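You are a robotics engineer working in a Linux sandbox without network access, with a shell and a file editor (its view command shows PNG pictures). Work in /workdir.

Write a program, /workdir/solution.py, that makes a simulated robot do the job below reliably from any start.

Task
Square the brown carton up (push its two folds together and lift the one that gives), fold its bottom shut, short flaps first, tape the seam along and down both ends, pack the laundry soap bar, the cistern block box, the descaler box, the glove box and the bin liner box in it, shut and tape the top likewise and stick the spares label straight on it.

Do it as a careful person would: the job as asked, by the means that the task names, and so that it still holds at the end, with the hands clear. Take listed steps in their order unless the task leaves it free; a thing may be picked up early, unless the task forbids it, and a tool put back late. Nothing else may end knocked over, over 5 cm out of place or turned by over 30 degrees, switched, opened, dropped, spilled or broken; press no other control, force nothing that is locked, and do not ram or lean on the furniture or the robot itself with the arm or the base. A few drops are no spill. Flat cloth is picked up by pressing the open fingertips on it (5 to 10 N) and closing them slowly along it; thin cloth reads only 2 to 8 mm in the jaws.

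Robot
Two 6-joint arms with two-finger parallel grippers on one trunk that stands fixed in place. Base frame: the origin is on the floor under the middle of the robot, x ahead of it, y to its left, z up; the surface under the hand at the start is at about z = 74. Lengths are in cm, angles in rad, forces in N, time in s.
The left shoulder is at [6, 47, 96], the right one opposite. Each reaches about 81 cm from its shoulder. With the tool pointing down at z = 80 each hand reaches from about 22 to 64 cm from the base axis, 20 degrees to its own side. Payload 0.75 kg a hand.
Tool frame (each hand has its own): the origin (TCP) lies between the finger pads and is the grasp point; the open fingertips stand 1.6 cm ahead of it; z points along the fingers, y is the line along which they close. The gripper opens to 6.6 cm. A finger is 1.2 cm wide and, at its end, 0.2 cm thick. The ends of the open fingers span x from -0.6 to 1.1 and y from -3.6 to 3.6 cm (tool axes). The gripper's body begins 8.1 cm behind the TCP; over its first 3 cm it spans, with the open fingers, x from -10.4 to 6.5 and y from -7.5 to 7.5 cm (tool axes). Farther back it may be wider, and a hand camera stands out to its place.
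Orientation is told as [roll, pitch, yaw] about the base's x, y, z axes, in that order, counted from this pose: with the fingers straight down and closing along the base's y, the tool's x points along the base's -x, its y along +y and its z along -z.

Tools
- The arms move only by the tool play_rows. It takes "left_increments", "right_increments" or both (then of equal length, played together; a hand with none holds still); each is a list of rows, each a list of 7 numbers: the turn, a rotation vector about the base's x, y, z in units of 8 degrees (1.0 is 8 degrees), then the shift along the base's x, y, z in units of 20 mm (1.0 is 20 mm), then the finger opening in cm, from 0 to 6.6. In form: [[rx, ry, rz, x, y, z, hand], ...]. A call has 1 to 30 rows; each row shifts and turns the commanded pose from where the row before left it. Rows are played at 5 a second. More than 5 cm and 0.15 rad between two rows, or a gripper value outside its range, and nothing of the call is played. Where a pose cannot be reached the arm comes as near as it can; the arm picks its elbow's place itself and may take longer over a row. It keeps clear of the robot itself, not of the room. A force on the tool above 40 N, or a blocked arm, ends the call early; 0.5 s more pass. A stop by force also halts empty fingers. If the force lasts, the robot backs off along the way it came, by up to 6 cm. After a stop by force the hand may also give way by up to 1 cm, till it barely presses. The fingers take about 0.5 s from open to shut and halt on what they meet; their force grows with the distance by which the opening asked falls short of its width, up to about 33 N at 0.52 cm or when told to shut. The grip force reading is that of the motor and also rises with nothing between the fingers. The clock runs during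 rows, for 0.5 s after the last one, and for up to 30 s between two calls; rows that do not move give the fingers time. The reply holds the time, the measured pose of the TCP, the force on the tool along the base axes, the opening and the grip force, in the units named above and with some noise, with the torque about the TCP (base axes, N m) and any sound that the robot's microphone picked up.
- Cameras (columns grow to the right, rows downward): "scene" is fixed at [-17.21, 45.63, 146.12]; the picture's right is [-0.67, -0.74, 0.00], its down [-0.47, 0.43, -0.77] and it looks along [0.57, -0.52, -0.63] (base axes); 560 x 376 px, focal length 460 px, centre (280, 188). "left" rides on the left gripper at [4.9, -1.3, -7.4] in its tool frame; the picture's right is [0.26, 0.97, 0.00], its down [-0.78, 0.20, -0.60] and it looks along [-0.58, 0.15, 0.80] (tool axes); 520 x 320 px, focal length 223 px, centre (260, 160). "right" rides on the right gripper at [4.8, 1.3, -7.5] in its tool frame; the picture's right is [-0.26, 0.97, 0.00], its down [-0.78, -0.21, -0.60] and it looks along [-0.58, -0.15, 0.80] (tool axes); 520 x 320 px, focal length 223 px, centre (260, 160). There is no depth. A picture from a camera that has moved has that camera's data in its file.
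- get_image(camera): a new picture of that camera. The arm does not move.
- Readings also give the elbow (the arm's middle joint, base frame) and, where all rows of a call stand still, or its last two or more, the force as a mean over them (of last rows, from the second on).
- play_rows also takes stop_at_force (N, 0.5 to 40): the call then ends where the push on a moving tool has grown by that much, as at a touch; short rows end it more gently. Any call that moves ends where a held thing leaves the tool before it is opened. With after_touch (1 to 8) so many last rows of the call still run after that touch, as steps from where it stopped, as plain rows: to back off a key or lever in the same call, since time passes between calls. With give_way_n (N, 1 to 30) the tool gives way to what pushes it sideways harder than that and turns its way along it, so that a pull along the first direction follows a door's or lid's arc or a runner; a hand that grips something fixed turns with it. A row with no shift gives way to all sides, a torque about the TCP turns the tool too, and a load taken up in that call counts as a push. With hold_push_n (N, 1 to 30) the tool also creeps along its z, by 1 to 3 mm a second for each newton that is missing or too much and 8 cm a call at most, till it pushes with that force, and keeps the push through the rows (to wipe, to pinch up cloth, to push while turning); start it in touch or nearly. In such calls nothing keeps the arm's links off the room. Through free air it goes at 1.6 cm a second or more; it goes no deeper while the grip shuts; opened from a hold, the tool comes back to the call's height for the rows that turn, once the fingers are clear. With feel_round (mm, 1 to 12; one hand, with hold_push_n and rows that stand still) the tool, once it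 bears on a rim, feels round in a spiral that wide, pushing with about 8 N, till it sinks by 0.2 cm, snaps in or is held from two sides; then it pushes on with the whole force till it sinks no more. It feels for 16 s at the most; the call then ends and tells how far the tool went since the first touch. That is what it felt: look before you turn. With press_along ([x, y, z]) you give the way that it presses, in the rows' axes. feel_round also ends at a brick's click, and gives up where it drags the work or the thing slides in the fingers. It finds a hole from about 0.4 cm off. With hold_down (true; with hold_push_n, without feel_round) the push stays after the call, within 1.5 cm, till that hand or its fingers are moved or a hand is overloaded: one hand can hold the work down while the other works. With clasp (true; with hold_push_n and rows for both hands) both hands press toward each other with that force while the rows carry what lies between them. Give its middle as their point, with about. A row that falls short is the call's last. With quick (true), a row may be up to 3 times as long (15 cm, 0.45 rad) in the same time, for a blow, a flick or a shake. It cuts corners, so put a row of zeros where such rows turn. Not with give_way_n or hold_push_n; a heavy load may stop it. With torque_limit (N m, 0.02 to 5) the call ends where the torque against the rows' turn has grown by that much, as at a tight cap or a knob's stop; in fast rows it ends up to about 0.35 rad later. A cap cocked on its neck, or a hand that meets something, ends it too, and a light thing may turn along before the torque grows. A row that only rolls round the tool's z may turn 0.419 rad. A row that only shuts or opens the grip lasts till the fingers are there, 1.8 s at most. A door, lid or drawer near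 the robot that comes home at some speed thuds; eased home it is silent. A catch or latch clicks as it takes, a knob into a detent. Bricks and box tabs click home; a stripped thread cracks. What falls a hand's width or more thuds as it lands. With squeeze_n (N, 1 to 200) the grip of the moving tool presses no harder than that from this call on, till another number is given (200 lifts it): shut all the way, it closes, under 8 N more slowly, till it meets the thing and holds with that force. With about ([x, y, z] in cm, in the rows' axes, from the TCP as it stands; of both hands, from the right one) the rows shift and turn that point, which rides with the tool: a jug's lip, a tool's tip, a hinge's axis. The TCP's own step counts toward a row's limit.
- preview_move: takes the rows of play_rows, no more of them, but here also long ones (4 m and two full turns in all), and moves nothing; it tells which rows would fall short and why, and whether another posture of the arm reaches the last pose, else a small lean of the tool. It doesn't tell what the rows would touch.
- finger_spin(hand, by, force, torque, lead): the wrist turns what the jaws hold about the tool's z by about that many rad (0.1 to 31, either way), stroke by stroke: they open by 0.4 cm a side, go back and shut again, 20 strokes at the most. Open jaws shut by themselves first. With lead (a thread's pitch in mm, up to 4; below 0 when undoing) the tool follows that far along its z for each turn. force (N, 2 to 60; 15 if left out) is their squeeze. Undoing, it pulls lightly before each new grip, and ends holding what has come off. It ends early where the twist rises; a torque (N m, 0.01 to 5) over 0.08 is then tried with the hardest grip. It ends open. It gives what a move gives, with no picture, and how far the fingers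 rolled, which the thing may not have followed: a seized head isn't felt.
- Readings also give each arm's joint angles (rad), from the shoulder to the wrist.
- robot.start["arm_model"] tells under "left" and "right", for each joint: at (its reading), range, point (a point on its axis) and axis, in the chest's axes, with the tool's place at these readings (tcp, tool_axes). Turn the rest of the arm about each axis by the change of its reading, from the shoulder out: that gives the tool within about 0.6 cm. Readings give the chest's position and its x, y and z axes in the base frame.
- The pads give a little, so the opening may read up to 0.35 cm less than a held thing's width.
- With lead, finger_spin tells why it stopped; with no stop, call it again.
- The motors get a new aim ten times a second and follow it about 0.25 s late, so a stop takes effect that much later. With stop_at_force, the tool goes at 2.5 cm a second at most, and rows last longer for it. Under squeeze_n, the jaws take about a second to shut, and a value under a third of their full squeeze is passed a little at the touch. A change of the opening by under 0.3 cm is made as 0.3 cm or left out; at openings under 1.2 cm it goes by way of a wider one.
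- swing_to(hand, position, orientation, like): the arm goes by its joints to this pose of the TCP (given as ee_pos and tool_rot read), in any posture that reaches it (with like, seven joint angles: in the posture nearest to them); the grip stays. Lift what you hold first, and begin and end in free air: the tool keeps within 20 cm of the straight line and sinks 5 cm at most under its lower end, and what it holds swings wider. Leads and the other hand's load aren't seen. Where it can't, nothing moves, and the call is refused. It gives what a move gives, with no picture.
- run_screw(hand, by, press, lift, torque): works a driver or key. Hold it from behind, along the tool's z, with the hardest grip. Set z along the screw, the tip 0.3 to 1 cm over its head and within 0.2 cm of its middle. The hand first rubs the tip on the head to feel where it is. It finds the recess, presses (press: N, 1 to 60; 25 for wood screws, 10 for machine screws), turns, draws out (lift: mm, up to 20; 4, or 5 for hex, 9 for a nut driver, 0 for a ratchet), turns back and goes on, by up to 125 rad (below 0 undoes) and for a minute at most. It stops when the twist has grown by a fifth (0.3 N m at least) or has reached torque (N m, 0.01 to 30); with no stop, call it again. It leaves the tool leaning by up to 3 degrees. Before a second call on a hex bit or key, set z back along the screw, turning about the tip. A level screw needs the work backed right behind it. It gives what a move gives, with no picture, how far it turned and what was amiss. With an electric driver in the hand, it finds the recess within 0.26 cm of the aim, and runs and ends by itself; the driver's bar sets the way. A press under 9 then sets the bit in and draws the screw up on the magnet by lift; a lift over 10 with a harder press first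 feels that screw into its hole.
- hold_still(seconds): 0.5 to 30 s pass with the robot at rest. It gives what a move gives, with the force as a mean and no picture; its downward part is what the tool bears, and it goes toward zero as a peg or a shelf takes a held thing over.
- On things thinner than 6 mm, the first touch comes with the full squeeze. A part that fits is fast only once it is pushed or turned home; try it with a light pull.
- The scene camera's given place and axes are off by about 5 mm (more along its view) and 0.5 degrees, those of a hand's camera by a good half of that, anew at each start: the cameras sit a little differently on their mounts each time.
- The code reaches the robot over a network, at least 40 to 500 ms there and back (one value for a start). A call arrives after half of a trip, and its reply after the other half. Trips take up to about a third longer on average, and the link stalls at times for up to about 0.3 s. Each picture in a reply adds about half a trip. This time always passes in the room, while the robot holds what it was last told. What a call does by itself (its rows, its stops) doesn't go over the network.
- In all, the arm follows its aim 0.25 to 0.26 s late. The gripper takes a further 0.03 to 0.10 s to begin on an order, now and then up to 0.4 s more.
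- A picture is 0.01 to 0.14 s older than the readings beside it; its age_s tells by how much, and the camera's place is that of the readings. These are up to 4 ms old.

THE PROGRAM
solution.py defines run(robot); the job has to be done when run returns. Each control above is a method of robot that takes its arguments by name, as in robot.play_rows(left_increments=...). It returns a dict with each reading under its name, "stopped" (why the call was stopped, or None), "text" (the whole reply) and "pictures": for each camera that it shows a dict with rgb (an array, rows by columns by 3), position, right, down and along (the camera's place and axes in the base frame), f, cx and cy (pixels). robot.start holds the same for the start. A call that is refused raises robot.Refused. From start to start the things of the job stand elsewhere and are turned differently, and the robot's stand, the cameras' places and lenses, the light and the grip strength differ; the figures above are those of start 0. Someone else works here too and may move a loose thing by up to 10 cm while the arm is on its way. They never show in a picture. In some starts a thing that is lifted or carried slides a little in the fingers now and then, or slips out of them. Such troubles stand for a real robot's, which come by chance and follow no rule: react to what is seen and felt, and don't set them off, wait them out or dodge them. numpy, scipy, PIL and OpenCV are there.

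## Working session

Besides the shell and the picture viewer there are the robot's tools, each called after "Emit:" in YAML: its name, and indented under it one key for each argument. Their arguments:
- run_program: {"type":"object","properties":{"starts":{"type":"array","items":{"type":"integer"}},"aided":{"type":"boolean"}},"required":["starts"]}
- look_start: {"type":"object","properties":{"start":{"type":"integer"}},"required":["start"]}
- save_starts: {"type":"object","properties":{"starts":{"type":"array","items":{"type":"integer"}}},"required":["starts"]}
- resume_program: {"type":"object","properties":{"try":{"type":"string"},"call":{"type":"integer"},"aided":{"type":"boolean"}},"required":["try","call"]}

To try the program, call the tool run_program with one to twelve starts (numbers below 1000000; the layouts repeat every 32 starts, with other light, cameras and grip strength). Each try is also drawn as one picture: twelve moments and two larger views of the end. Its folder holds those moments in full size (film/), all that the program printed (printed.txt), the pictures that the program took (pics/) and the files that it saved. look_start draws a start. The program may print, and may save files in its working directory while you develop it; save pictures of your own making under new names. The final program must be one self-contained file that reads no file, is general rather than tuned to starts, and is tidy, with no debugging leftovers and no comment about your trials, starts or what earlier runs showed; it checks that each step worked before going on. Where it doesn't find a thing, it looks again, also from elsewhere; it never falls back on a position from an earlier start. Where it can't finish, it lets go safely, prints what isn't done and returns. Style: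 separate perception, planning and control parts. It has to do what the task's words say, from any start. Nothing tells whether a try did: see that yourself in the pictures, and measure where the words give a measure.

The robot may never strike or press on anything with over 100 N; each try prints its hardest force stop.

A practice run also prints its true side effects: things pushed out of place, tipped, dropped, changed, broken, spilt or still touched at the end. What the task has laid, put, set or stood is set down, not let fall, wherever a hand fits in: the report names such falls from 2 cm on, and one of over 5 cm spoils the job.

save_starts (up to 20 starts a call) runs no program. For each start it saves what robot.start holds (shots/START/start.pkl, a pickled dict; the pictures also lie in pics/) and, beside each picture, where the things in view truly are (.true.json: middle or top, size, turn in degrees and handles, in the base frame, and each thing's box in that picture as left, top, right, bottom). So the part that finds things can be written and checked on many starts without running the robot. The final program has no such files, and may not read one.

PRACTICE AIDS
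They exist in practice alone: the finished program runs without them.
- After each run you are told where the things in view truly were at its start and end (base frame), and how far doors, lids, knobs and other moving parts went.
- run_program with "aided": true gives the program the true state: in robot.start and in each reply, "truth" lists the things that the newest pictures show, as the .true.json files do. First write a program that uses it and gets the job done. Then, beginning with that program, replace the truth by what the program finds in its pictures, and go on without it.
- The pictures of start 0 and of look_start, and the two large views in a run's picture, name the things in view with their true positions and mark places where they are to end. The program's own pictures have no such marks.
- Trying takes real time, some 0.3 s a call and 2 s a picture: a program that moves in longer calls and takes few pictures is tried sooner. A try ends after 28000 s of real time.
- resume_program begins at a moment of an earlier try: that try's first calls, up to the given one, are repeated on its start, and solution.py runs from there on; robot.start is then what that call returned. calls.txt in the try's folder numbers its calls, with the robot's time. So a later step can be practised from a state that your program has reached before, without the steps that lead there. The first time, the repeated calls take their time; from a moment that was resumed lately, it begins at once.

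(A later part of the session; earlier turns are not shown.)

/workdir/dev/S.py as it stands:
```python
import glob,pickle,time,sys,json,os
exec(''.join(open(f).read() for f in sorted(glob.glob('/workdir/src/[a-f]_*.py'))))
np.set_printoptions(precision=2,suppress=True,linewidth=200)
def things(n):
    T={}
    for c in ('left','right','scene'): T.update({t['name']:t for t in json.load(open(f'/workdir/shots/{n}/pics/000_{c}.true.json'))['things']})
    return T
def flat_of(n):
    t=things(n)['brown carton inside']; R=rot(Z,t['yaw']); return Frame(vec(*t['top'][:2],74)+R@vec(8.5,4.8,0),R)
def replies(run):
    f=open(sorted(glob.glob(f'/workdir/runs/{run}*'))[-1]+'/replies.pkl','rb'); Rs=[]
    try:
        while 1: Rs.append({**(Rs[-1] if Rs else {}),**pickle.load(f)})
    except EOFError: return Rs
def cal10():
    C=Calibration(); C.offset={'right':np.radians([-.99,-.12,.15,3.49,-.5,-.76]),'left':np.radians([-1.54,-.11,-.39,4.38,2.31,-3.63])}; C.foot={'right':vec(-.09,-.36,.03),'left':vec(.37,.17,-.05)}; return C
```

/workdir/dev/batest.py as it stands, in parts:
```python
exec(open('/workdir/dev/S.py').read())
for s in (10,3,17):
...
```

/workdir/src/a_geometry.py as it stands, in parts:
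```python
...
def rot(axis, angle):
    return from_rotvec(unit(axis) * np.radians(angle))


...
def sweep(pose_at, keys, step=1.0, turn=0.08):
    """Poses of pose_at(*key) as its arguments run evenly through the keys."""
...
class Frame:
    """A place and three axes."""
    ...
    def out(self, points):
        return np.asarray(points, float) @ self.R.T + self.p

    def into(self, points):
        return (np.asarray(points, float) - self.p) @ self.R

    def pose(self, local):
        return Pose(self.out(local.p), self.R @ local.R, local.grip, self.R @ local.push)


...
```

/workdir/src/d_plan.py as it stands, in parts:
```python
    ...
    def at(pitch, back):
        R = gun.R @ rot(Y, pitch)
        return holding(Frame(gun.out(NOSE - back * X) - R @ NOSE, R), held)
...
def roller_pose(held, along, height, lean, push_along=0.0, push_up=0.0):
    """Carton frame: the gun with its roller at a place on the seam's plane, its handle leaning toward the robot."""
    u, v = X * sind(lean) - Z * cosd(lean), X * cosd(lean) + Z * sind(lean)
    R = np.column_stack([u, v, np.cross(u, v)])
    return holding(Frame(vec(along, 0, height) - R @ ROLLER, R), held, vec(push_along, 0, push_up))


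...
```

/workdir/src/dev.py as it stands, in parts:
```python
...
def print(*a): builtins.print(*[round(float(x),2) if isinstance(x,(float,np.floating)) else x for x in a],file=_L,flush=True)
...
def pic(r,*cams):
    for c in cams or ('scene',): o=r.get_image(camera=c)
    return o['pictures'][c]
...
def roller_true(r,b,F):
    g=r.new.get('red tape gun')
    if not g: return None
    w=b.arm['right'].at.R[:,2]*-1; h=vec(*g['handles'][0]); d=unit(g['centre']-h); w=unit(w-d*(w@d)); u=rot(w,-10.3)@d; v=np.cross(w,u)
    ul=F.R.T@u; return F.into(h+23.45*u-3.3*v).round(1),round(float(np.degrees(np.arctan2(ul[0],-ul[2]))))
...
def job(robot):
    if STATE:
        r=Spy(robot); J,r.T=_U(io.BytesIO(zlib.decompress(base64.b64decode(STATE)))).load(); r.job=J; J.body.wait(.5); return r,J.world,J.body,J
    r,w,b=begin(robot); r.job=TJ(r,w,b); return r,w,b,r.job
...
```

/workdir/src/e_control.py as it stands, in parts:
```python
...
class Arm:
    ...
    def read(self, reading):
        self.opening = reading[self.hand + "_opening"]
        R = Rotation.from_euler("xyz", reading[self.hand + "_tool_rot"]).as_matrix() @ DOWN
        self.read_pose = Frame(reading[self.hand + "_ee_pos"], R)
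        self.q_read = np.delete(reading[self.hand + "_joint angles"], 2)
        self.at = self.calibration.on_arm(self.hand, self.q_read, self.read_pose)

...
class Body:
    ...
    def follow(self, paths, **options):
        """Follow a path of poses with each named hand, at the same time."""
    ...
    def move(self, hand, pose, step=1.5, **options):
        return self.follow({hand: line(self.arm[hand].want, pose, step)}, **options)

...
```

```bash
cd /workdir && dev/l 170; dev/v 2 1.3 -2:
```

```text
/workdir/runs/062_start10 194 372.7 s get_image
  G [ 2.95 -0.01 -0.09] -0.56 -1.75
143 (15.5, -3, 10, 0, 0) [15.4 -0.1 -2.9] (array([15.7, -0.1, -3. ]), 11) 2.17 [34.3, -15.2, 87.9]
145 (15, -4, 10, 0, 0) [14.9 -0.1 -4. ] (array([15.1, -0.2, -4.1]), 11) 2.17 [34.3, -15.2, 87.9]
147 (13.5, -5, 0, 0, 0) [13.7  0.1 -5. ] (array([13.8,  0.1, -5.1]), 1) 2.17 [34.3, -15.2, 87.9]
149 (13.5, -5, 0, -4, 0) [13.3  0.3 -5. ] (array([13.8,  0.4, -5. ]), 2) 2.17 [34.3, -15.2, 87.9]
151 (13.5, -2.5, 0, -4, 1) [13.2  0.4 -3.2] (array([13.7,  0.3, -3.3]), 1) 2.17 [34.3, -15.2, 87.9]
153 (13.5, 0, 0, -4, 2) [13.1  0.4 -0.5] (array([13.8,  0.4, -0.5]), 2) 2.17 [34.3, -15.2, 87.9]
155 (13.5, 2, 0, 0, 3) [13.6  0.2  1.8] (array([14.1, -0. ,  1.6]), 1) 2.17 [34.3, -15.2, 87.9]
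157 (12, 2.6, 0, -1, 2) [11.3  0.6  2.2] (array([11.6,  0.6,  2.2]), -1) 2.17 [34.3, -15.2, 87.9]
  ! 158 ['heard: rip']
159 (11, 1.6, 0, -2, -4) [10.   0.8  1.6] (array([10.3,  0.6,  1.6]), -1) 2.17 [34.3, -15.2, 87.9]
  ! 160 ['heard: rip']
161 (7, 1.6, -8, -2, -5) [6.  0.8 1.6] (array([6.1, 0.8, 1.6]), -10) 2.17 [34.3, -15.2, 87.9]
  ! 162 ['heard: rip, rip']
163 (1, 1.6, -8, -2, -5) [-0.1  0.6  1.6] (array([-0.2,  0.5,  1.6]), -10) 2.17 [34.3, -15.2, 87.9]
  C165  l[ 0.  -0.1 -0.3] r[-0.5  0.6 -0.3] None None None bb=90 fb=90 rb=90 bw=92
  ! 166 ['heard: rip, rip']
167 (-6, 1.6, -5, -2, -5) [-7.2  0.5  1.6] (array([-7.1,  0.4,  1.6]), -7) 2.17 [34.3, -15.4, 87.9]
  ! 168 ['heard: rip, rip']
169 (-10, 1.6, 10, -1, -4) [-10.4   0.3   1.6] (array([-10.4,   0.1,   1.6]), 9) 2.17 [34.3, -15.4, 87.9]
171 (-10.5, 1.6, 40, 0, -4) [-10.5   0.    1.6] (array([-10.5,   0. ,   1.7]), 40) 2.17 [34.3, -15.4, 87.9]
173 (-12, 1.5, 58, -1, -3) [-12.1   0.3   1.5] (array([-12. ,   0.2,   1.6]), 58) 2.17 [34.3, -15.4, 87.9]
175 (-13.2, 1.1, 58, 0, -3) [-13.8  -0.1  -0.1] (array([-13.7,  -0.2,   0.1]), 55) 2.17 [34.3, -15.4, 87.9]
177 (-13.5, 0, 58, 3, -3) [-13.5  -0.2  -1.2] (array([-13.6,  -0.4,  -1.4]), 54) 2.17 [34.3, -15.4, 87.9]
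179 (-13.5, -2, 58, 5, -2) [-13.1  -0.2  -2.7] (array([-13.5,  -0.6,  -3.2]), 54) 2.2 [34.3, -15.4, 87.9]
181 (-13.5, -5.5, 58, 5, -2) [-13.   -0.3  -6. ] (array([-13.5,  -0.4,  -6.6]), 53) 2.2 [34.3, -15.4, 87.9]
183 (-13.5, -5.5, 48, 5, -2) [-12.2  -0.4  -5.7] (array([-13.5,  -0.5,  -6.6]), 43) 2.24 [34.3, -15.4, 87.9]
185 (-13.5, -5.5, 42, 5, -2) [-12.5  -0.1  -5.2] (array([-14. ,  -0.5,  -6.2]), 38) 2.28 [34.3, -15.4, 87.9]
187 (-13.5, -5.5, 36, 5, -2) [-12.8   0.3  -5.1] (array([-14.5,  -0.3,  -5.8]), 32) 2.28 [34.3, -15.4, 87.9]
189 (-17, -5.5, 45, 0, 0) [-17.1   0.3  -5.2] (array([-18.7,   0.1,  -6.2]), 39) 2.28 [34.3, -15.4, 87.9]
191 (-17, 5, 45, 0, 0) [-17.2   0.5   5.1] (array([-18.8,   0.3,   4.1]), 39) 2.28 [34.3, -15.4, 87.9]
  C191  None None None bb=90 fb=90 lb=90 rb=90 bw=92
/workdir/runs/062_start10 2
```

View /workdir/v/a.png

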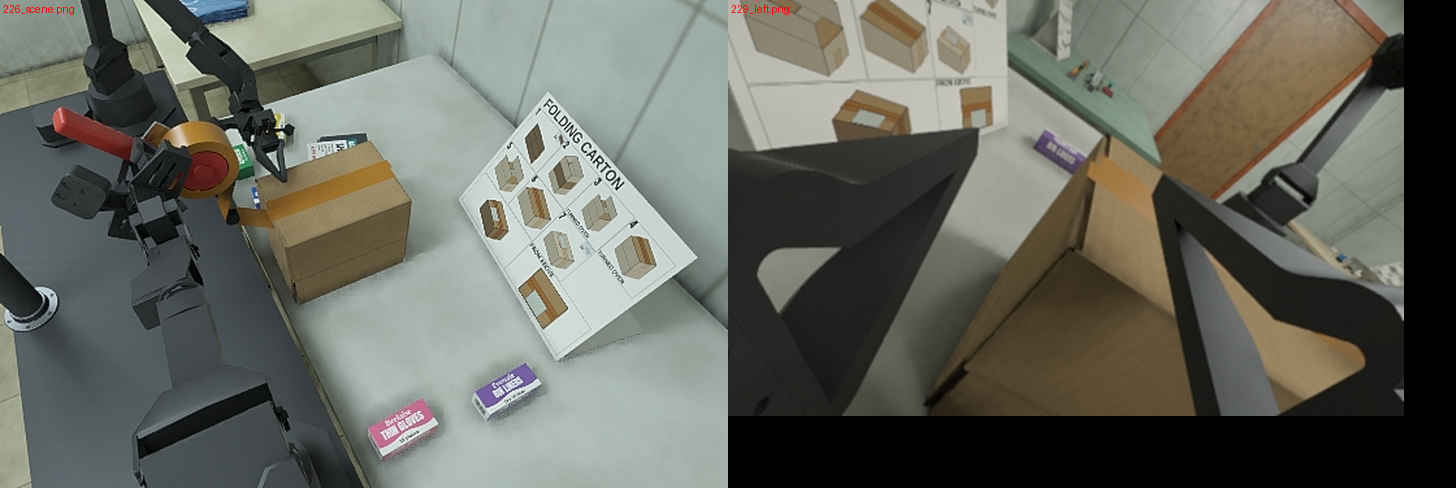

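```bash
cd /workdir && dev/z 5 300 23 -6.5 92 11 -11:-1 && cp v/a.png v/b.png
```

```text
(no output)
```

View /workdir/v/b.png

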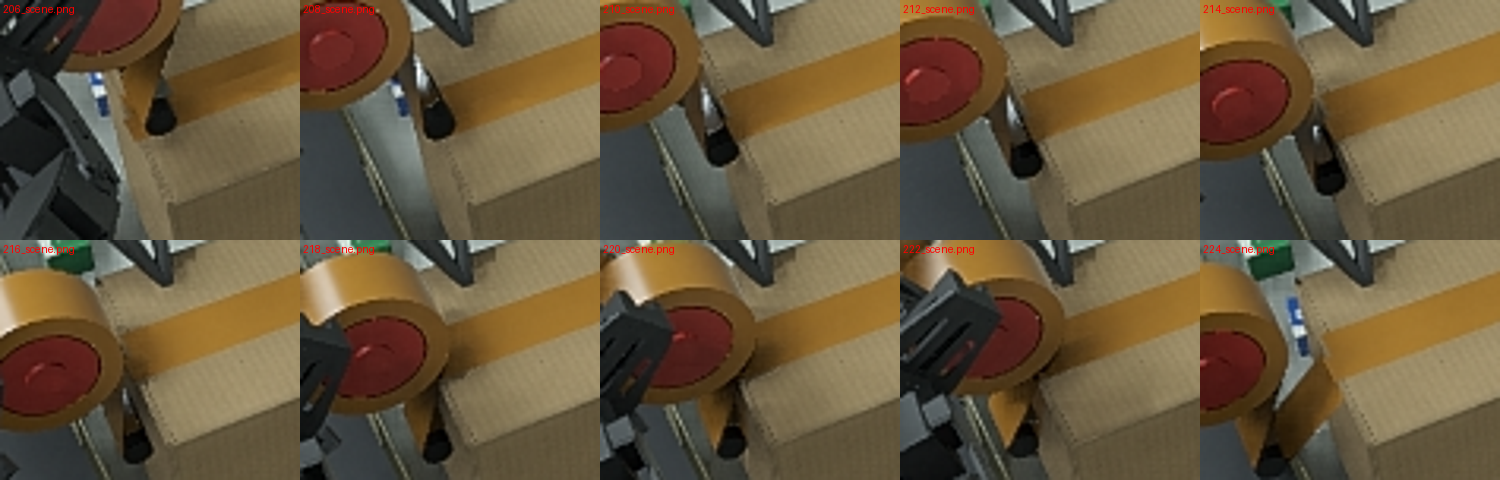

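```bash
cd /workdir && cat >> src/dev.py <<'E'
def gunner(J,k0):
    r,b,F,H=J.robot,J.body,J.F,J.H; a=b.arm['right']; last=[k0]; P=lambda *k: F.pose(roller_pose(J.H,*k))
    def go(*K,**o):
      for k in K:
        k=(*k,0,0)[:5]; b.follow({'right':sweep(P,[last[0],k],.6,.05)},**o); last[0]=k; pic(r); t=roller_true(r,b,F); print(r.n,k,F.into(a.at.out(a.contact)).round(1),*(t or ()),a.opening,r.T['brown carton back wall']['centre'])
    return go
E
dev/b 062 177 <<'E'
def run(robot):
    r,w,b,J=job(robot); go=gunner(J,(-13.5,0,58,3,-3))
    go((-13.5,-1,85,4,0),(-13.5,-3,85,4,-2),(-13.5,-5,85,4,-2),(-17,-5,85),(-18,-3,70))
E
```

```text
(no output)
```

Emit:
resume_program:
  try: "062_start10"
  call: 177
  aided: true

```text
start 10: the program ran to its end; ended at 363 s after 11 calls; force stops 0; side effects: sp carton front bottom is still touched; sp gun is still touched; picture: runs/063_start10/film.png
truly, at the start (base frame, cm): brown carton middle [38.3, -12.6, 74.2], turned -81.0 degrees; laundry soap bar middle [36.8, 33.6, 75.7], turned 66.0 degrees; brown carton inside top [33.6, -13.3, 82.8], turned -81.0 degrees; cistern block box middle [28.8, 13.2, 75.5], turned -10.0 degrees; descaler box middle [25.2, 26.7, 75.8], turned -92.0 degrees; glove box middle [28.2, -46.0, 75.9], turned 1.0 degrees; bin liner box middle [47.2, -48.7, 76.0], turned 1.0 degrees; spares label middle [44.1, 13.5, 81.5], turned -108.0 degrees; brown carton back bottom flap middle [31.3, -30.8, 75.2], turned to 0.0 degrees (shut 90.0, open 0.0); brown carton back wall middle [40.9, -29.3, 75.2], turned to 178.0 degrees (shut 90.0, open 0.0); brown carton front bottom flap middle [28.7, -14.0, 74.2], turned to 0.0 degrees (shut 90.0, open 0.0); brown carton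 left bottom flap middle [28.6, -10.5, 74.9], turned to 0.0 degrees (shut 90.0, open 0.0); brown carton left wall middle [37.7, -9.1, 74.9], turned to 2.0 degrees (shut 90.0, open 0.0); brown carton back top flap middle [50.4, -27.9, 75.2], turned to 0.0 degrees (shut 90.0, open 0.0); brown carton front top flap middle [47.8, -11.1, 74.2], turned to 0.0 degrees (shut 90.0, open 0.0); brown carton left top flap middle [46.9, -7.7, 74.9], turned to 0.0 degrees (shut 90.0, open 0.0)
truly, at the end (base frame, cm): laundry soap bar middle [36.8, 33.6, 75.7], turned 66.0 degrees; brown carton inside top [35.0, -6.7, 92.6], turned 179.0 degrees; cistern block box middle [28.8, 13.2, 75.5], turned -10.0 degrees; descaler box middle [25.2, 26.7, 75.8], turned -92.0 degrees; glove box middle [28.2, -46.0, 75.9], turned 1.0 degrees; bin liner box middle [47.2, -48.7, 76.0], turned 1.0 degrees; spares label middle [44.0, 13.8, 81.5], turned -110.0 degrees; brown carton right bottom flap middle [26.8, -6.7, 92.8], turned to 90.0 degrees (shut 90.0, open 0.0); red tape gun middle [5.3, -5.9, 99.5], turned -3.0 degrees; brown carton front bottom flap middle [35.1, -2.3, 93.2], turned to 90.3 degrees (shut 90.0, open 0.0); brown carton right wall middle [22.5, -6.5, 87.9], turned to 87.9 degrees (shut 90.0, open 0.0); brown carton back bottom flap middle [34.3, -11.0, 93.2], turned to 90.2 degrees (shut 90.0, open 0.0); brown carton left bottom flap middle [42.6, -6.7, 92.8], turned to 90.0 degrees (shut 90.0, open 0.0); brown carton right top flap middle [22.5, -6.5, 78.7], turned to 0.1 degrees (shut 90.0, open 0.0); brown carton back wall middle [34.3, -15.4, 87.9], turned to 92.1 degrees (shut 90.0, open 0.0); brown carton back top flap middle [34.3, -15.3, 78.3], turned to 0.9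 degrees (shut 90.0, open 0.0)
truly, parts that move: brown carton back bottom flap turns from 90 (shut) to 0 (open) degrees: 0 at the start, 0 to 90.3 on the way, 90.2 at the end; brown carton back wall turns from 90 (shut) to 0 (open) degrees: 178 at the start, 92.1 to 178 on the way, 92.1 at the end; brown carton front bottom flap turns from 90 (shut) to 0 (open) degrees: 0 at the start, 0 to 90.3 on the way, 90.3 at the end; brown carton left bottom flap turns from 90 (shut) to 0 (open) degrees: 0 at the start, 0 to 90 on the way, 90 at the end; brown carton left wall turns from 90 (shut) to 0 (open) degrees: 2 at the start, 2 to 2 on the way, 2 at the end; brown carton back top flap turns from 90 (shut) to 0 (open) degrees: 0 at the start, -0.1 to 1 on the way, 0.9 at the end; brown carton front top flap turns from 90 (shut) to 0 (open) degrees: 0 at the start, 0 to 0 on the way, 0 at the end; brown carton left top flap turns from 90 (shut) to 0 (open) degrees: 0 at the start, 0 to 0 on the way, 0 at the end
```

```bash
cd /workdir && dev/l 170; dev/z 5 300 23 -6.5 91 11 -5:
```

```text
/workdir/runs/063_start10 188 362.9 s get_image
  ! 179 ['heard: rip']
180 (-13.5, -1, 85, 4, 0) [-13.4   0.4  -1.5] [-13.6  -0.2  -2.1] 80 2.2 [34.3, -15.4, 87.9]
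  ! 181 ['heard: rip']
182 (-13.5, -3, 85, 4, -2) [-13.4   0.2  -3.7] [-13.6  -0.4  -4.3] 81 2.2 [34.3, -15.4, 87.9]
184 (-13.5, -5, 85, 4, -2) [-13.4   0.3  -5.8] [-13.6  -0.4  -6.3] 81 2.2 [34.3, -15.4, 87.9]
186 (-17, -5, 85, 0, 0) [-17.1   0.4  -5.2] [-17.2  -0.4  -5.6] 83 2.2 [34.3, -15.4, 87.9]
188 (-18, -3, 70, 0, 0) [-18.    0.5  -2.9] [-18.2  -0.1  -3.4] 68 2.2 [34.3, -15.4, 87.9]
```

View /workdir/v/a.png

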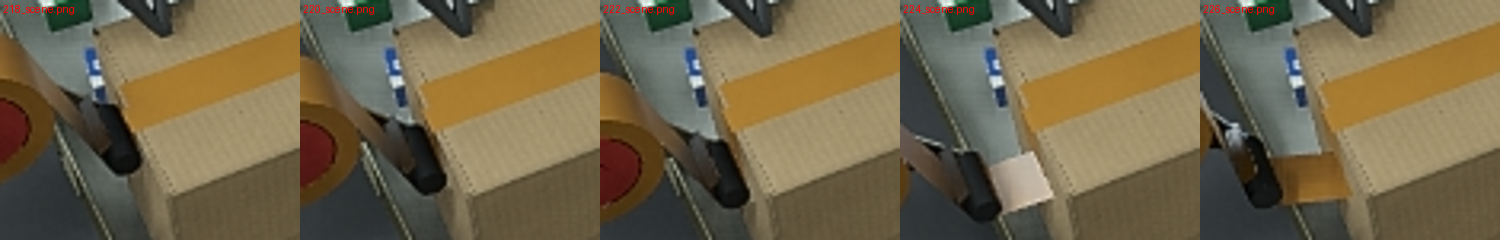

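```bash
cd /workdir && dev/b 062 145 <<'E'
def run(robot):
    r,w,b,J=job(robot); go=gunner(J,(15,-4,10,0,0))
    for l in (-6,-12,-18,-24,-30,-36):
        go((15,-8,l),(13.5,-8,l,-3,0),(13.5,-1,l,-3,1))
        if 'rip' in b.reply['text'].split('heard')[-1] and 'heard' in b.reply['text']: break
        go((15,-1,l))
E
```

```text
(no output)
```

Emit:
resume_program:
  try: "062_start10"
  call: 145
  aided: true

```text
start 10: the program ran to its end; ended at 357 s after 39 calls; force stops 6, the hardest at 40 N; side effects: sp carton back bottom is still touched; sp gun is still touched; sp carton front bottom is still touched; picture: runs/064_start10/film.png
truly, at the start (base frame, cm): brown carton middle [38.3, -12.6, 74.2], turned -81.0 degrees; laundry soap bar middle [36.8, 33.6, 75.7], turned 66.0 degrees; brown carton inside top [33.6, -13.3, 82.8], turned -81.0 degrees; cistern block box middle [28.8, 13.2, 75.5], turned -10.0 degrees; descaler box middle [25.2, 26.7, 75.8], turned -92.0 degrees; glove box middle [28.2, -46.0, 75.9], turned 1.0 degrees; bin liner box middle [47.2, -48.7, 76.0], turned 1.0 degrees; spares label middle [44.1, 13.5, 81.5], turned -108.0 degrees; brown carton back bottom flap middle [31.3, -30.8, 75.2], turned to 0.0 degrees (shut 90.0, open 0.0); brown carton back wall middle [40.9, -29.3, 75.2], turned to 178.0 degrees (shut 90.0, open 0.0); brown carton front bottom flap middle [28.7, -14.0, 74.2], turned to 0.0 degrees (shut 90.0, open 0.0); brown carton left bottom flap middle [28.6, -10.5, 74.9], turned to 0.0 degrees (shut 90.0, open 0.0); brown carton left wall middle [37.7, -9.1, 74.9], turned to 2.0 degrees (shut 90.0, open 0.0); brown carton back top flap middle [50.4, -27.9, 75.2], turned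 to 0.0 degrees (shut 90.0, open 0.0); brown carton front top flap middle [47.8, -11.1, 74.2], turned to 0.0 degrees (shut 90.0, open 0.0); brown carton left top flap middle [46.9, -7.7, 74.9], turned to 0.0 degrees (shut 90.0, open 0.0)
truly, at the end (base frame, cm): laundry soap bar middle [36.8, 33.6, 75.7], turned 66.0 degrees; brown carton inside top [33.9, -6.7, 92.6], turned -178.0 degrees; descaler box middle [25.2, 26.7, 75.8], turned -92.0 degrees; glove box middle [28.2, -46.0, 75.9], turned 1.0 degrees; bin liner box middle [47.2, -48.7, 76.0], turned 1.0 degrees; spares label middle [44.0, 13.8, 81.5], turned -110.0 degrees; brown carton right bottom flap middle [25.8, -7.1, 92.8], turned to 89.7 degrees (shut 90.0, open 0.0); red tape gun middle [59.0, -6.2, 90.2], turned -177.0 degrees; brown carton back bottom flap middle [33.5, -11.1, 93.4], turned to 88.1 degrees (shut 90.0, open 0.0); brown carton front bottom flap middle [33.7, -2.3, 93.4], turned to 87.9 degrees (shut 90.0, open 0.0); brown carton right wall middle [21.5, -7.2, 87.9], turned to 88.1 degrees (shut 90.0, open 0.0); brown carton back wall middle [33.7, -15.4, 87.9], turned to 91.9 degrees (shut 90.0, open 0.0); brown carton left bottom flap middle [41.5, -6.3, 92.8], turned to 89.7 degrees (shut 90.0, open 0.0); brown carton right top flap middle [21.5, -7.1, 78.7], turned to 0.1 degrees (shut 90.0, open 0.0); brown carton back top flap middle [33.7, -15.2, 78.3], turned to 2.1 degrees (shut 90.0, open 0.0); carton leaflet middle [72.2, -28.6, 87.3], turned -99.0 degrees
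truly, parts that move: brown carton back bottom flap turns from 90 (shut) to 0 (open) degrees: 0 at the start, 0 to 90.3 on the way, 88.1 at the end; brown carton back wall turns from 90 (shut) to 0 (open) degrees: 178 at the start, 91.9 to 178 on the way, 91.9 at the end; brown carton front bottom flap turns from 90 (shut) to 0 (open) degrees: 0 at the start, 0 to 89.5 on the way, 87.9 at the end; brown carton left bottom flap turns from 90 (shut) to 0 (open) degrees: 0 at the start, 0 to 90 on the way, 89.7 at the end; brown carton left wall turns from 90 (shut) to 0 (open) degrees: 2 at the start, 2 to 2 on the way, 2 at the end; brown carton back top flap turns from 90 (shut) to 0 (open) degrees: 0 at the start, -0.1 to 2.2 on the way, 2.1 at the end; brown carton front top flap turns from 90 (shut) to 0 (open) degrees: 0 at the start, 0 to 0 on the way, 0 at the end; brown carton left top flap turns from 90 (shut) to 0 (open) degrees: 0 at the start, 0 to 0 on the way, 0 at the end
```

```bash
cd /workdir && dev/l 170 | grep -v "(15, "
```

```text
/workdir/runs/064_start10 184 356.6 s get_image
150 (13.5, -8, -6, -3, 0) [13.3  0.2 -8.9] [13.7  0.2 -9.1] -5 2.17 [34.3, -15.2, 87.9]
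152 (13.5, -1, -6, -3, 1) [13.3  0.5 -1.9] [13.7  0.4 -2. ] -5 2.17 [34.3, -15.2, 87.9]
158 (13.5, -8, -12, -3, 0) [13.2  0.2 -9.2] [13.6  0.4 -9.3] -10 2.17 [34.3, -15.2, 87.9]
160 (13.5, -1, -12, -3, 1) [13.2  0.4 -2.1] [13.6  0.5 -2.2] -11 2.17 [34.3, -15.2, 87.9]
  ! 165 ['stopped in row 5 (right hand): the force on the tool passed its limit at 40 N (the readings are from after the stop); the commanded pose is now the measured one
166 (13.5, -8, -18, -3, 0) [ 13.   -0.  -11.5] [ 13.7   0.2 -11.9] -17 2.17 [34.3, -15.3, 87.9]
168 (13.5, -1, -18, -3, 1) [13.   0.5 -1.1] [13.6  0.5 -1.4] -17 2.17 [34.2, -15.3, 87.9]
  ! 173 ['stopped in row 5 (right hand): the force on the tool passed its limit at 40 N (the readings are from after the stop); the commanded pose is now the measured one
174 (13.5, -8, -24, -3, 0) [ 12.9   0.  -10.9] [ 13.3   0.1 -11.3] -24 2.17 [34.1, -15.2, 87.9]
  ! 175 ['stopped in row 8 (right hand): the force on the tool passed its limit at 40 N (the readings are from after the stop); the commanded pose is now the measured one
176 (13.5, -1, -24, -3, 1) [12.8  0.4 -9.1] [13.2  0.5 -9.3] -25 2.17 [34.1, -15.3, 87.9]
  ! 177 ['stopped in row 4 (right hand): the force on the tool passed its limit at 40 N (the readings are from after the stop); the commanded pose is now the measured one
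  ! 181 ['stopped in row 5 (right hand): the force on the tool passed its limit at 40 N (the readings are from after the stop); the commanded pose is now the measured one
182 (13.5, -8, -30, -3, 0) [ 12.5   0.5 -10.5] [ 12.8   0.5 -10.8] -32 2.17 [33.7, -15.4, 87.9]
  ! 183 ['stopped in row 3 (right hand): the force on the tool passed its limit at 40 N (the readings are from after the stop); the commanded pose is now the measured one
184 (13.5, -1, -30, -3, 1) [ 12.2   0.2 -11.7] [ 12.6   0.2 -12.1] -32 2.17 [33.7, -15.4, 87.9]
EXC Failure('the right arm cannot follow its path') [('run', 1107), ('go', 1100), ('follow', 805)]
```

```bash
cd /workdir && dev/b 062 165 <<'E'
def run(robot):
    r,w,b,J=job(robot); go=gunner(J,(1,1.6,-8,-2,-5))
    heard=lambda s: 'heard' in b.reply['text'] and s in b.reply['text'].split('heard')[-1].split('\n')[0]
    go((0,3,0),(-5.5,3,76),(-5.5,1.6,76,0,-3))
    for l in range(72,20,-4):
        go((-5.5,1.6,l,0,-3))
        if heard('rip'): break
    go((-5.5,3,20),(-11,2.2,-25),(-11,1.9,-36),(-11,1.6,-36,0,-3))
    for l in range(-33,0,3):
        go((-11,1.6,l,0,-3))
        if heard('rip'): break
    go((-11,5,0))
E
```

```text
(no output)
```

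Emit:
resume_program:
  try: "062_start10"
  call: 165
  aided: true

```text
start 10: the program ran to its end; ended at 381 s after 43 calls; force stops 0; side effects: sp carton front bottom is still touched; sp gun is still touched; picture: runs/065_start10/film.png
truly, at the start (base frame, cm): brown carton middle [38.3, -12.6, 74.2], turned -81.0 degrees; laundry soap bar middle [36.8, 33.6, 75.7], turned 66.0 degrees; brown carton inside top [33.6, -13.3, 82.8], turned -81.0 degrees; cistern block box middle [28.8, 13.2, 75.5], turned -10.0 degrees; descaler box middle [25.2, 26.7, 75.8], turned -92.0 degrees; glove box middle [28.2, -46.0, 75.9], turned 1.0 degrees; bin liner box middle [47.2, -48.7, 76.0], turned 1.0 degrees; spares label middle [44.1, 13.5, 81.5], turned -108.0 degrees; brown carton back bottom flap middle [31.3, -30.8, 75.2], turned to 0.0 degrees (shut 90.0, open 0.0); brown carton back wall middle [40.9, -29.3, 75.2], turned to 178.0 degrees (shut 90.0, open 0.0); brown carton front bottom flap middle [28.7, -14.0, 74.2], turned to 0.0 degrees (shut 90.0, open 0.0); brown carton left bottom flap middle [28.6, -10.5, 74.9], turned to 0.0 degrees (shut 90.0, open 0.0); brown carton left wall middle [37.7, -9.1, 74.9], turned to 2.0 degrees (shut 90.0, open 0.0); brown carton back top flap middle [50.4, -27.9, 75.2], turned to 0.0 degrees (shut 90.0, open 0.0); brown carton front top flap middle [47.8, -11.1, 74.2], turned to 0.0 degrees (shut 90.0, open 0.0); brown carton left top flap middle [46.9, -7.7, 74.9], turned to 0.0 degrees (shut 90.0, open 0.0)
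truly, at the end (base frame, cm): cistern block box middle [28.8, 13.2, 75.5], turned -10.0 degrees; descaler box middle [25.2, 26.7, 75.8], turned -92.0 degrees; glove box middle [28.2, -46.0, 75.9], turned 1.0 degrees; bin liner box middle [47.2, -48.7, 76.0], turned 1.0 degrees; spares label middle [44.0, 13.8, 81.5], turned -110.0 degrees; brown carton right bottom flap middle [26.8, -6.7, 92.8], turned to 90.0 degrees (shut 90.0, open 0.0); red tape gun middle [29.0, -6.3, 111.9], turned -114.0 degrees; brown carton front bottom flap middle [35.1, -2.3, 93.2], turned to 90.3 degrees (shut 90.0, open 0.0); brown carton right wall middle [22.5, -6.5, 87.9], turned to 87.9 degrees (shut 90.0, open 0.0); brown carton back bottom flap middle [34.3, -11.0, 93.2], turned to 90.2 degrees (shut 90.0, open 0.0); brown carton left bottom flap middle [42.6, -6.7, 92.8], turned to 90.0 degrees (shut 90.0, open 0.0); brown carton right top flap middle [22.5, -6.5, 78.7], turned to 0.1 degrees (shut 90.0, open 0.0); brown carton back wall middle [34.3, -15.4, 87.9], turned to 92.1 degrees (shut 90.0, open 0.0); brown carton back top flap middle [34.3, -15.3, 78.3], turned to 1.0 degrees (shut 90.0, open 0.0); label feeder middle [46.4, 12.9, 77.7], turned -110.0 degrees
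truly, parts that move: brown carton back bottom flap turns from 90 (shut) to 0 (open) degrees: 0 at the start, 0 to 90.3 on the way, 90.2 at the end; brown carton back wall turns from 90 (shut) to 0 (open) degrees: 178 at the start, 92.1 to 178 on the way, 92.1 at the end; brown carton front bottom flap turns from 90 (shut) to 0 (open) degrees: 0 at the start, 0 to 90.3 on the way, 90.3 at the end; brown carton left bottom flap turns from 90 (shut) to 0 (open) degrees: 0 at the start, 0 to 90 on the way, 90 at the end; brown carton left wall turns from 90 (shut) to 0 (open) degrees: 2 at the start, 2 to 2 on the way, 2 at the end; brown carton back top flap turns from 90 (shut) to 0 (open) degrees: 0 at the start, 0 to 1 on the way, 1 at the end; brown carton front top flap turns from 90 (shut) to 0 (open) degrees: 0 at the start, 0 to 0 on the way, 0 at the end; brown carton left top flap turns from 90 (shut) to 0 (open) degrees: 0 at the start, 0 to 0 on the way, 0 at the end
```

```bash
cd /workdir && dev/l 80
```

```text
/workdir/runs/065_start10 208 380.8 s get_image
168 (0, 3, 0, 0, 0) [0.2 0.1 2.5] [ 0.3 -0.1  2.6] 0 2.17 [34.3, -15.4, 87.9]
171 (-5.5, 3, 76, 0, 0) [-5.5  0.3  3. ] [-5.6  0.3  3. ] 75 2.17 [34.3, -15.4, 
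173 (-5.5, 1.6, 76, 0, -3) [-5.6  0.2  1.5] [-5.6  0.1  1.7] 76 2.17 [34.3, -15.
  ! 174 ['heard: snap, rip']
175 (-5.5, 1.6, 72, 0, -3) [-5.4  0.2  1.5] [-5.4  0.1  1.6] 72 2.17 [34.3, -15.
178 (-5.5, 3, 20, 0, 0) [-5.1  0.2  3.1] [-5.   0.1  3.2] 21 2.17 [34.3, -15.4, 
180 (-11, 2.2, -25, 0, 0) [-10.5   0.3   2.1] [-10.5   0.2   1.9] -23 2.17 [34.3
182 (-11, 1.9, -36, 0, 0) [-10.4   0.2   1.8] [-10.3   0.    1.7] -34 2.17 [34.3
  ! 183 ['heard: rip']
184 (-11, 1.6, -36, 0, -3) [-10.5   0.2   1.6] [-10.5   0.2   1.6] -35 2.17 [34.
186 (-11, 1.6, -33, 0, -3) [-10.7   0.4   1.5] [-10.8   0.4   1.5] -33 2.17 [34.
188 (-11, 1.6, -30, 0, -3) [-10.7   0.4   1.5] [-10.7   0.3   1.5] -30 2.17 [34.
190 (-11, 1.6, -27, 0, -3) [-10.8   0.3   1.5] [-10.9   0.2   1.5] -27 2.17 [34.
192 (-11, 1.6, -24, 0, -3) [-10.9   0.3   1.5] [-10.9   0.2   1.5] -24 2.17 [34.
194 (-11, 1.6, -21, 0, -3) [-10.9   0.3   1.5] [-10.9   0.    1.5] -21 2.17 [34.
196 (-11, 1.6, -18, 0, -3) [-10.9   0.3   1.5] [-10.8   0.1   1.5] -18 2.17 [34.
198 (-11, 1.6, -15, 0, -3) [-10.8   0.2   1.5] [-10.8   0.2   1.5] -15 2.17 [34.
200 (-11, 1.6, -12, 0, -3) [-10.9   0.3   1.5] [-11.    0.1   1.5] -13 2.17 [34.
202 (-11, 1.6, -9, 0, -3) [-10.9   0.3   1.5] [-10.9   0.2   1.6] -9 2.17 [34.3,
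204 (-11, 1.6, -6, 0, -3) [-10.9   0.2   1.5] [-11.    0.2   1.6] -7 2.17 [34.3,
206 (-11, 1.6, -3, 0, -3) [-10.9   0.2   1.5] [-10.9   0.1   1.6] -3 2.17 [34.3,
208 (-11, 5, 0, 0, 0) [-10.7   0.2   4.8] [-10.8   0.2   4.9] 0 2.17 [34.3, -15.
```

```bash
cd /workdir && dev/z 4 380 29 -6.5 94 10 "-20:][:7]+f[-1:"
```

```text
(no output)
```

View /workdir/v/a.png

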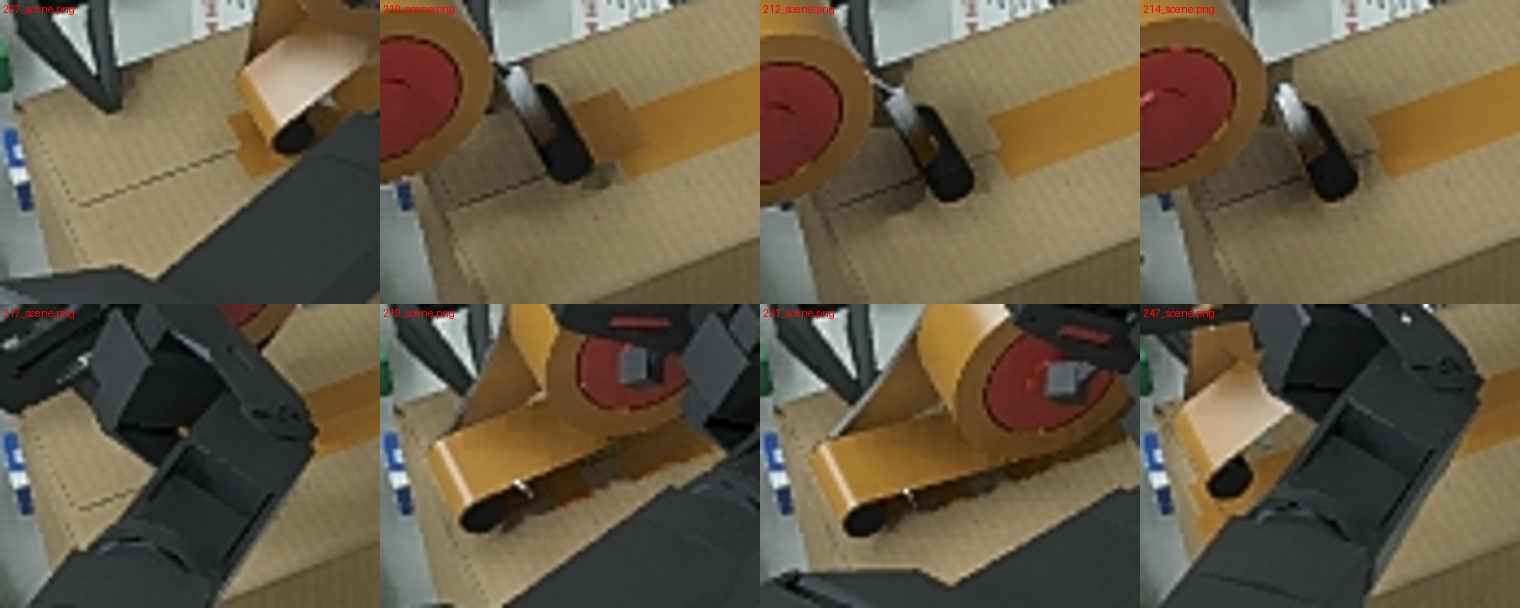

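```bash
cd /workdir && dev/b 065 208 <<'E'
def run(robot):
    r,w,b,J=job(robot); go=gunner(J,(-11,5,0,0,0))
    go((-15,5,50))
    for h in (8,11,14,17,20): go((-15,h,50))
    for l in (30,10,-10,-30): go((-15,20,l))
E
```

```text
(no output)
```

Emit:
resume_program:
  try: "065_start10"
  call: 208
  aided: true

```text
start 10: the program ran to its end; ended at 414 s after 22 calls; force stops 0; side effects: sp carton front bottom is still touched; sp gun is still touched; picture: runs/066_start10/film.png
truly, at the start (base frame, cm): brown carton middle [38.3, -12.6, 74.2], turned -81.0 degrees; laundry soap bar middle [36.8, 33.6, 75.7], turned 66.0 degrees; brown carton inside top [33.6, -13.3, 82.8], turned -81.0 degrees; cistern block box middle [28.8, 13.2, 75.5], turned -10.0 degrees; descaler box middle [25.2, 26.7, 75.8], turned -92.0 degrees; glove box middle [28.2, -46.0, 75.9], turned 1.0 degrees; bin liner box middle [47.2, -48.7, 76.0], turned 1.0 degrees; spares label middle [44.1, 13.5, 81.5], turned -108.0 degrees; brown carton back bottom flap middle [31.3, -30.8, 75.2], turned to 0.0 degrees (shut 90.0, open 0.0); brown carton back wall middle [40.9, -29.3, 75.2], turned to 178.0 degrees (shut 90.0, open 0.0); brown carton front bottom flap middle [28.7, -14.0, 74.2], turned to 0.0 degrees (shut 90.0, open 0.0); brown carton left bottom flap middle [28.6, -10.5, 74.9], turned to 0.0 degrees (shut 90.0, open 0.0); brown carton left wall middle [37.7, -9.1, 74.9], turned to 2.0 degrees (shut 90.0, open 0.0); brown carton back top flap middle [50.4, -27.9, 75.2], turned to 0.0 degrees (shut 90.0, open 0.0); brown carton front top flap middle [47.8, -11.1, 74.2], turned to 0.0 degrees (shut 90.0, open 0.0); brown carton left top flap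 middle [46.9, -7.7, 74.9], turned to 0.0 degrees (shut 90.0, open 0.0)
truly, at the end (base frame, cm): brown carton middle [35.1, 2.0, 87.9], turned 179.0 degrees; laundry soap bar middle [36.8, 33.6, 75.7], turned 66.0 degrees; cistern block box middle [28.8, 13.2, 75.5], turned -10.0 degrees; descaler box middle [25.2, 26.7, 75.8], turned -92.0 degrees; glove box middle [28.2, -46.0, 75.9], turned 1.0 degrees; bin liner box middle [47.2, -48.7, 76.0], turned 1.0 degrees; brown carton right bottom flap middle [26.8, -6.7, 92.8], turned to 90.0 degrees (shut 90.0, open 0.0); red tape gun middle [31.4, -6.3, 122.8], turned 179.0 degrees; brown carton front bottom flap middle [35.1, -2.3, 93.2], turned to 90.3 degrees (shut 90.0, open 0.0); brown carton right wall middle [22.5, -6.5, 87.9], turned to 87.9 degrees (shut 90.0, open 0.0); brown carton back bottom flap middle [34.3, -11.0, 93.2], turned to 90.1 degrees (shut 90.0, open 0.0); brown carton left bottom flap middle [42.6, -6.7, 92.8], turned to 90.0 degrees (shut 90.0, open 0.0); brown carton right top flap middle [22.5, -6.5, 78.7], turned to 0.1 degrees (shut 90.0, open 0.0); brown carton front top flap middle [35.1, 1.9, 78.3], turned to 1.4 degrees (shut 90.0, open 0.0); brown carton back wall middle [34.3, -15.4, 87.9], turned to 92.1 degrees (shut 90.0, open 0.0); brown carton back top flap middle [34.3, -15.3, 78.3], turned to 1.0 degrees (shut 90.0, open 0.0)
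truly, parts that move: brown carton back bottom flap turns from 90 (shut) to 0 (open) degrees: 0 at the start, 0 to 90.3 on the way, 90.1 at the end; brown carton back wall turns from 90 (shut) to 0 (open) degrees: 178 at the start, 92.1 to 178 on the way, 92.1 at the end; brown carton front bottom flap turns from 90 (shut) to 0 (open) degrees: 0 at the start, 0 to 90.3 on the way, 90.3 at the end; brown carton left bottom flap turns from 90 (shut) to 0 (open) degrees: 0 at the start, 0 to 90 on the way, 90 at the end; brown carton left wall turns from 90 (shut) to 0 (open) degrees: 2 at the start, 2 to 2 on the way, 2 at the end; brown carton back top flap turns from 90 (shut) to 0 (open) degrees: 0 at the start, 0 to 1 on the way, 1 at the end; brown carton front top flap turns from 90 (shut) to 0 (open) degrees: 0 at the start, 0 to 1.4 on the way, 1.4 at the end; brown carton left top flap turns from 90 (shut) to 0 (open) degrees: 0 at the start, 0 to 0 on the way, 0 at the end
```

```bash
cd /workdir && dev/l 80; dev/z 4 380 27 -6.5 98 14 "1:][:4"; python3 - <<'E'
exec(open('/workdir/dev/S.py').read())
for run in ('043','044','059','065'):
  for i,r in enumerate(replies(run)):
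    if 'snap' in r['text']: print(run,i,[l for l in r['text'].split('\n') if 'snap' in l], [k for k in r if not k.startswith(('left','right'))], r.get('heard'))
E
cut -c1-120 runs/043_start10/log.txt
```

```text
/workdir/runs/066_start10 230 414.1 s get_image
212 (-15, 5, 50, 0, 0) [-15.1   0.4   5. ] [-15.3   0.4   4.9] 49 2.17 [34.3, -1
214 (-15, 8, 50, 0, 0) [-15.1   0.5   8.2] [-15.2   0.4   8.2] 49 2.17 [34.3, -1
  ! 215 ['heard: snap']
216 (-15, 11, 50, 0, 0) [-15.3   0.5  11.1] [-15.3   0.4  11.1] 49 2.17 [34.3, -
218 (-15, 14, 50, 0, 0) [-15.2   0.7  14.1] [-15.2   0.7  14.1] 49 2.17 [34.3, -
220 (-15, 17, 50, 0, 0) [-15.    0.5  17.1] [-15.    0.3  17.1] 49 2.17 [34.3, -
222 (-15, 20, 50, 0, 0) [-15.5   0.8  20.1] [-15.4   0.7  20.2] 49 2.17 [34.3, -
224 (-15, 20, 30, 0, 0) [-14.9   0.5  20.3] [-15.    0.6  20.3] 30 2.17 [34.3, -
226 (-15, 20, 10, 0, 0) [-14.6   0.4  20.2] [-14.8   0.3  20.2] 10 2.17 [34.3, -
228 (-15, 20, -10, 0, 0) [-14.4   0.4  20.1] [-14.5   0.3  20.2] -9 2.17 [34.3, 
230 (-15, 20, -30, 0, 0) [-14.4   0.4  19.8] [-14.5   0.3  19.8] -29 2.17 [34.3,
044 16 ['heard: snap, rip'] ['stopped', 'text', 'clock', 'chest position', 'chest axes', 'taken', 'truth', 'arm_model', 'heard'] snap, rip
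044 22 ['heard: snap'] ['stopped', 'text', 'clock', 'chest position', 'chest axes', 'taken', 'truth', 'arm_model', 'heard'] snap
059 21 ['heard: snap'] ['stopped', 'text', 'clock', 'chest position', 'chest axes', 'taken', 'truth', 'arm_model', 'heard'] snap
065 9 ['heard: snap, rip'] ['stopped', 'text', 'clock', 'chest position', 'chest axes', 'taken', 'truth', 'arm_model', 'heard'] snap, rip
  G [ 3.01  0.01 -0.15] -0.95 -1.78
(13.6, -5, 5, -6, 0) [11.62  0.73 -6.44] [11.2, 3.3, -8.0]
  C3  [31.0, -14.8, 87.9] -13.0 90 bb=90 fb=90 lb=90 rb=90 lw=88
  ! 5 ['heard: rip, rip']
(np.float64(13.6), np.float64(0.4), 5.0, np.float64(-6.0), np.float64(-0.0)) [11.36  1.   -0.81] [6.9, 0.3, -9.5]
  C5  None None None bb=90 fb=90 lb=90 rb=90 ft=3 lw=88
(9, 1.6, 15, 0, -6) [11.89 -1.64 -0.8 ] [14.8, 2.6, -6.4]
  C7  [31.0, -14.8, 87.9] -13.0 90 bb=90 fb=90 lb=90 rb=90 ft=3 lw=88
  ! 9 ['heard: rip']
(3, 1.6, 15, 0, -6) [ 4.28 -0.33  0.93] [5.7, 4.4, 2.6]
  C9  [31.0, -14.8, 87.9] -13.0 90 bb=90 fb=90 lb=90 ft=3 lw=89
  G [3.54 0.92 0.03] 3.43 -3.8
[{'name': 'red tape gun', 'centre': [39.0, -7.6, 109.3], 'size': [30.7, 12.5, 5.8], 'yaw': -7.0, 'tilt': 92, 'foot_top_z
```

View /workdir/v/a.png

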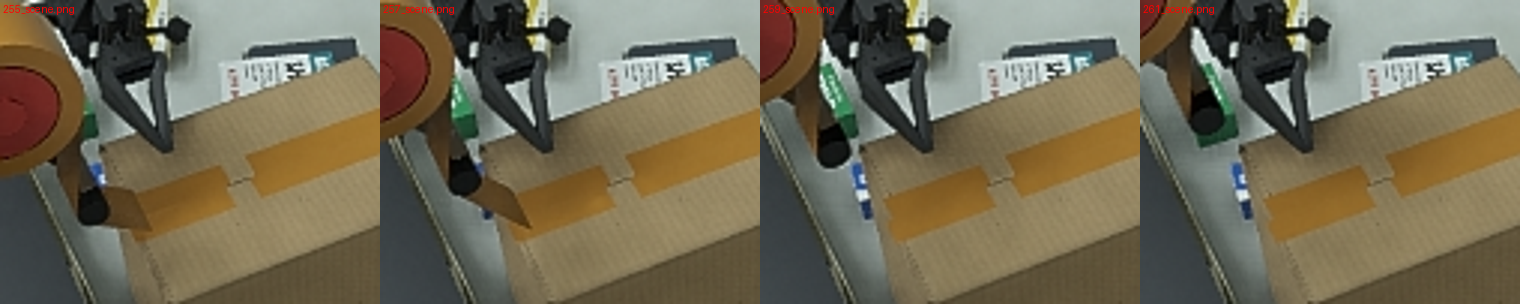

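```bash
cd /workdir && dev/b 062 145 <<'E'
def run(robot):
    r,w,b,J=job(robot); a=b.arm['right']; F=J.F
    def P(x,z,l,f,tw):
        G=Frame(F.out((13.5,0,0)),F.R@rot(Z,tw)); return G.pose(roller_pose(J.H,x-13.5,z,l,-f,0))
    for tw in (-3,0,3,-6):
      b.move('right',P(15,-5,0,0,tw),free=True); b.move('right',P(14.5,-4,0,0,tw),free=True)
      for f in (1,2,3,4,5,6,7):
        b.move('right',P(13.5,-4,0,f,tw)); h=b.reply.get('heard')
        if h: break
      pic(r); print(tw,f,h,F.into(a.at.out(a.contact)),*roller_true(r,b,F),a.opening,b.reply['right_moment'])
      b.move('right',P(15,-4,0,0,tw))
      if h: b.move('right',P(16,8,0,0,0))
E
```

```text
(no output)
```

Emit:
resume_program:
  try: "062_start10"
  call: 145
  aided: true

```text
start 10: the program ran to its end; ended at 344 s after 34 calls; force stops 0; side effects: sp carton back bottom is still touched; sp gun is still touched; sp carton front bottom is still touched; picture: runs/067_start10/film.png
truly, at the start (base frame, cm): brown carton middle [38.3, -12.6, 74.2], turned -81.0 degrees; laundry soap bar middle [36.8, 33.6, 75.7], turned 66.0 degrees; brown carton inside top [33.6, -13.3, 82.8], turned -81.0 degrees; cistern block box middle [28.8, 13.2, 75.5], turned -10.0 degrees; descaler box middle [25.2, 26.7, 75.8], turned -92.0 degrees; glove box middle [28.2, -46.0, 75.9], turned 1.0 degrees; bin liner box middle [47.2, -48.7, 76.0], turned 1.0 degrees; spares label middle [44.1, 13.5, 81.5], turned -108.0 degrees; brown carton back bottom flap middle [31.3, -30.8, 75.2], turned to 0.0 degrees (shut 90.0, open 0.0); brown carton back wall middle [40.9, -29.3, 75.2], turned to 178.0 degrees (shut 90.0, open 0.0); brown carton front bottom flap middle [28.7, -14.0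, 74.2], turned to 0.0 degrees (shut 90.0, open 0.0); brown carton left bottom flap middle [28.6, -10.5, 74.9], turned to 0.0 degrees (shut 90.0, open 0.0); brown carton left wall middle [37.7, -9.1, 74.9], turned to 2.0 degrees (shut 90.0, open 0.0); brown carton back top flap middle [50.4, -27.9, 75.2], turned to 0.0 degrees (shut 90.0, open 0.0); brown carton front top flap middle [47.8, -11.1, 74.2], turned to 0.0 degrees (shut 90.0, open 0.0); brown carton left top flap middle [46.9, -7.7, 74.9], turned to 0.0 degrees (shut 90.0, open 0.0)
truly, at the end (base frame, cm): laundry soap bar middle [36.8, 33.6, 75.7], turned 66.0 degrees; brown carton inside top [35.0, -6.6, 92.6], turned 179.0 degrees; cistern block box middle [28.8, 13.2, 75.5], turned -10.0 degrees; descaler box middle [25.2, 26.7, 75.8], turned -92.0 degrees; glove box middle [28.2, -46.0, 75.9], turned 1.0 degrees; bin liner box middle [47.2, -48.7, 76.0], turned 1.0 degrees; spares label middle [44.0, 13.8, 81.5], turned -110.0 degrees; brown carton right bottom flap middle [26.8, -6.6, 92.8], turned to 90.0 degrees (shut 90.0, open 0.0); red tape gun middle [55.9, -6.9, 116.2], turned 11.0 degrees; brown carton back bottom flap middle [34.3, -10.9, 93.2], turned to 90.3 degrees (shut 90.0, open 0.0); brown carton right wall middle [22.5, -6.4, 87.9], turned to 87.9 degrees (shut 90.0, open 0.0); brown carton front bottom flap middle [35.1, -2.2, 93.3], turned to 89.5 degrees (shut 90.0, open 0.0); brown carton back wall middle [34.3, -15.2, 87.9], turned to 92.1 degrees (shut 90.0, open 0.0); brown carton left bottom flap middle [42.6, -6.5, 92.8], turned to 90.0 degrees (shut 90.0, open 0.0); brown carton right top flap middle [22.5, -6.4, 78.7], turned to 0.1 degrees (shut 90.0, open 0.0);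 brown carton back top flap middle [34.3, -15.2, 78.3], turned to 0.1 degrees (shut 90.0, open 0.0)
truly, parts that move: brown carton back bottom flap turns from 90 (shut) to 0 (open) degrees: 0 at the start, 0 to 90.3 on the way, 90.3 at the end; brown carton back wall turns from 90 (shut) to 0 (open) degrees: 178 at the start, 92.1 to 178 on the way, 92.1 at the end; brown carton front bottom flap turns from 90 (shut) to 0 (open) degrees: 0 at the start, 0 to 89.5 on the way, 89.5 at the end; brown carton left bottom flap turns from 90 (shut) to 0 (open) degrees: 0 at the start, 0 to 90 on the way, 90 at the end; brown carton left wall turns from 90 (shut) to 0 (open) degrees: 2 at the start, 2 to 2 on the way, 2 at the end; brown carton back top flap turns from 90 (shut) to 0 (open) degrees: 0 at the start, 0 to 0.1 on the way, 0.1 at the end; brown carton front top flap turns from 90 (shut) to 0 (open) degrees: 0 at the start, 0 to 0 on the way, 0 at the end; brown carton left top flap turns from 90 (shut) to 0 (open) degrees: 0 at the start, 0 to 0 on the way, 0 at the end
```

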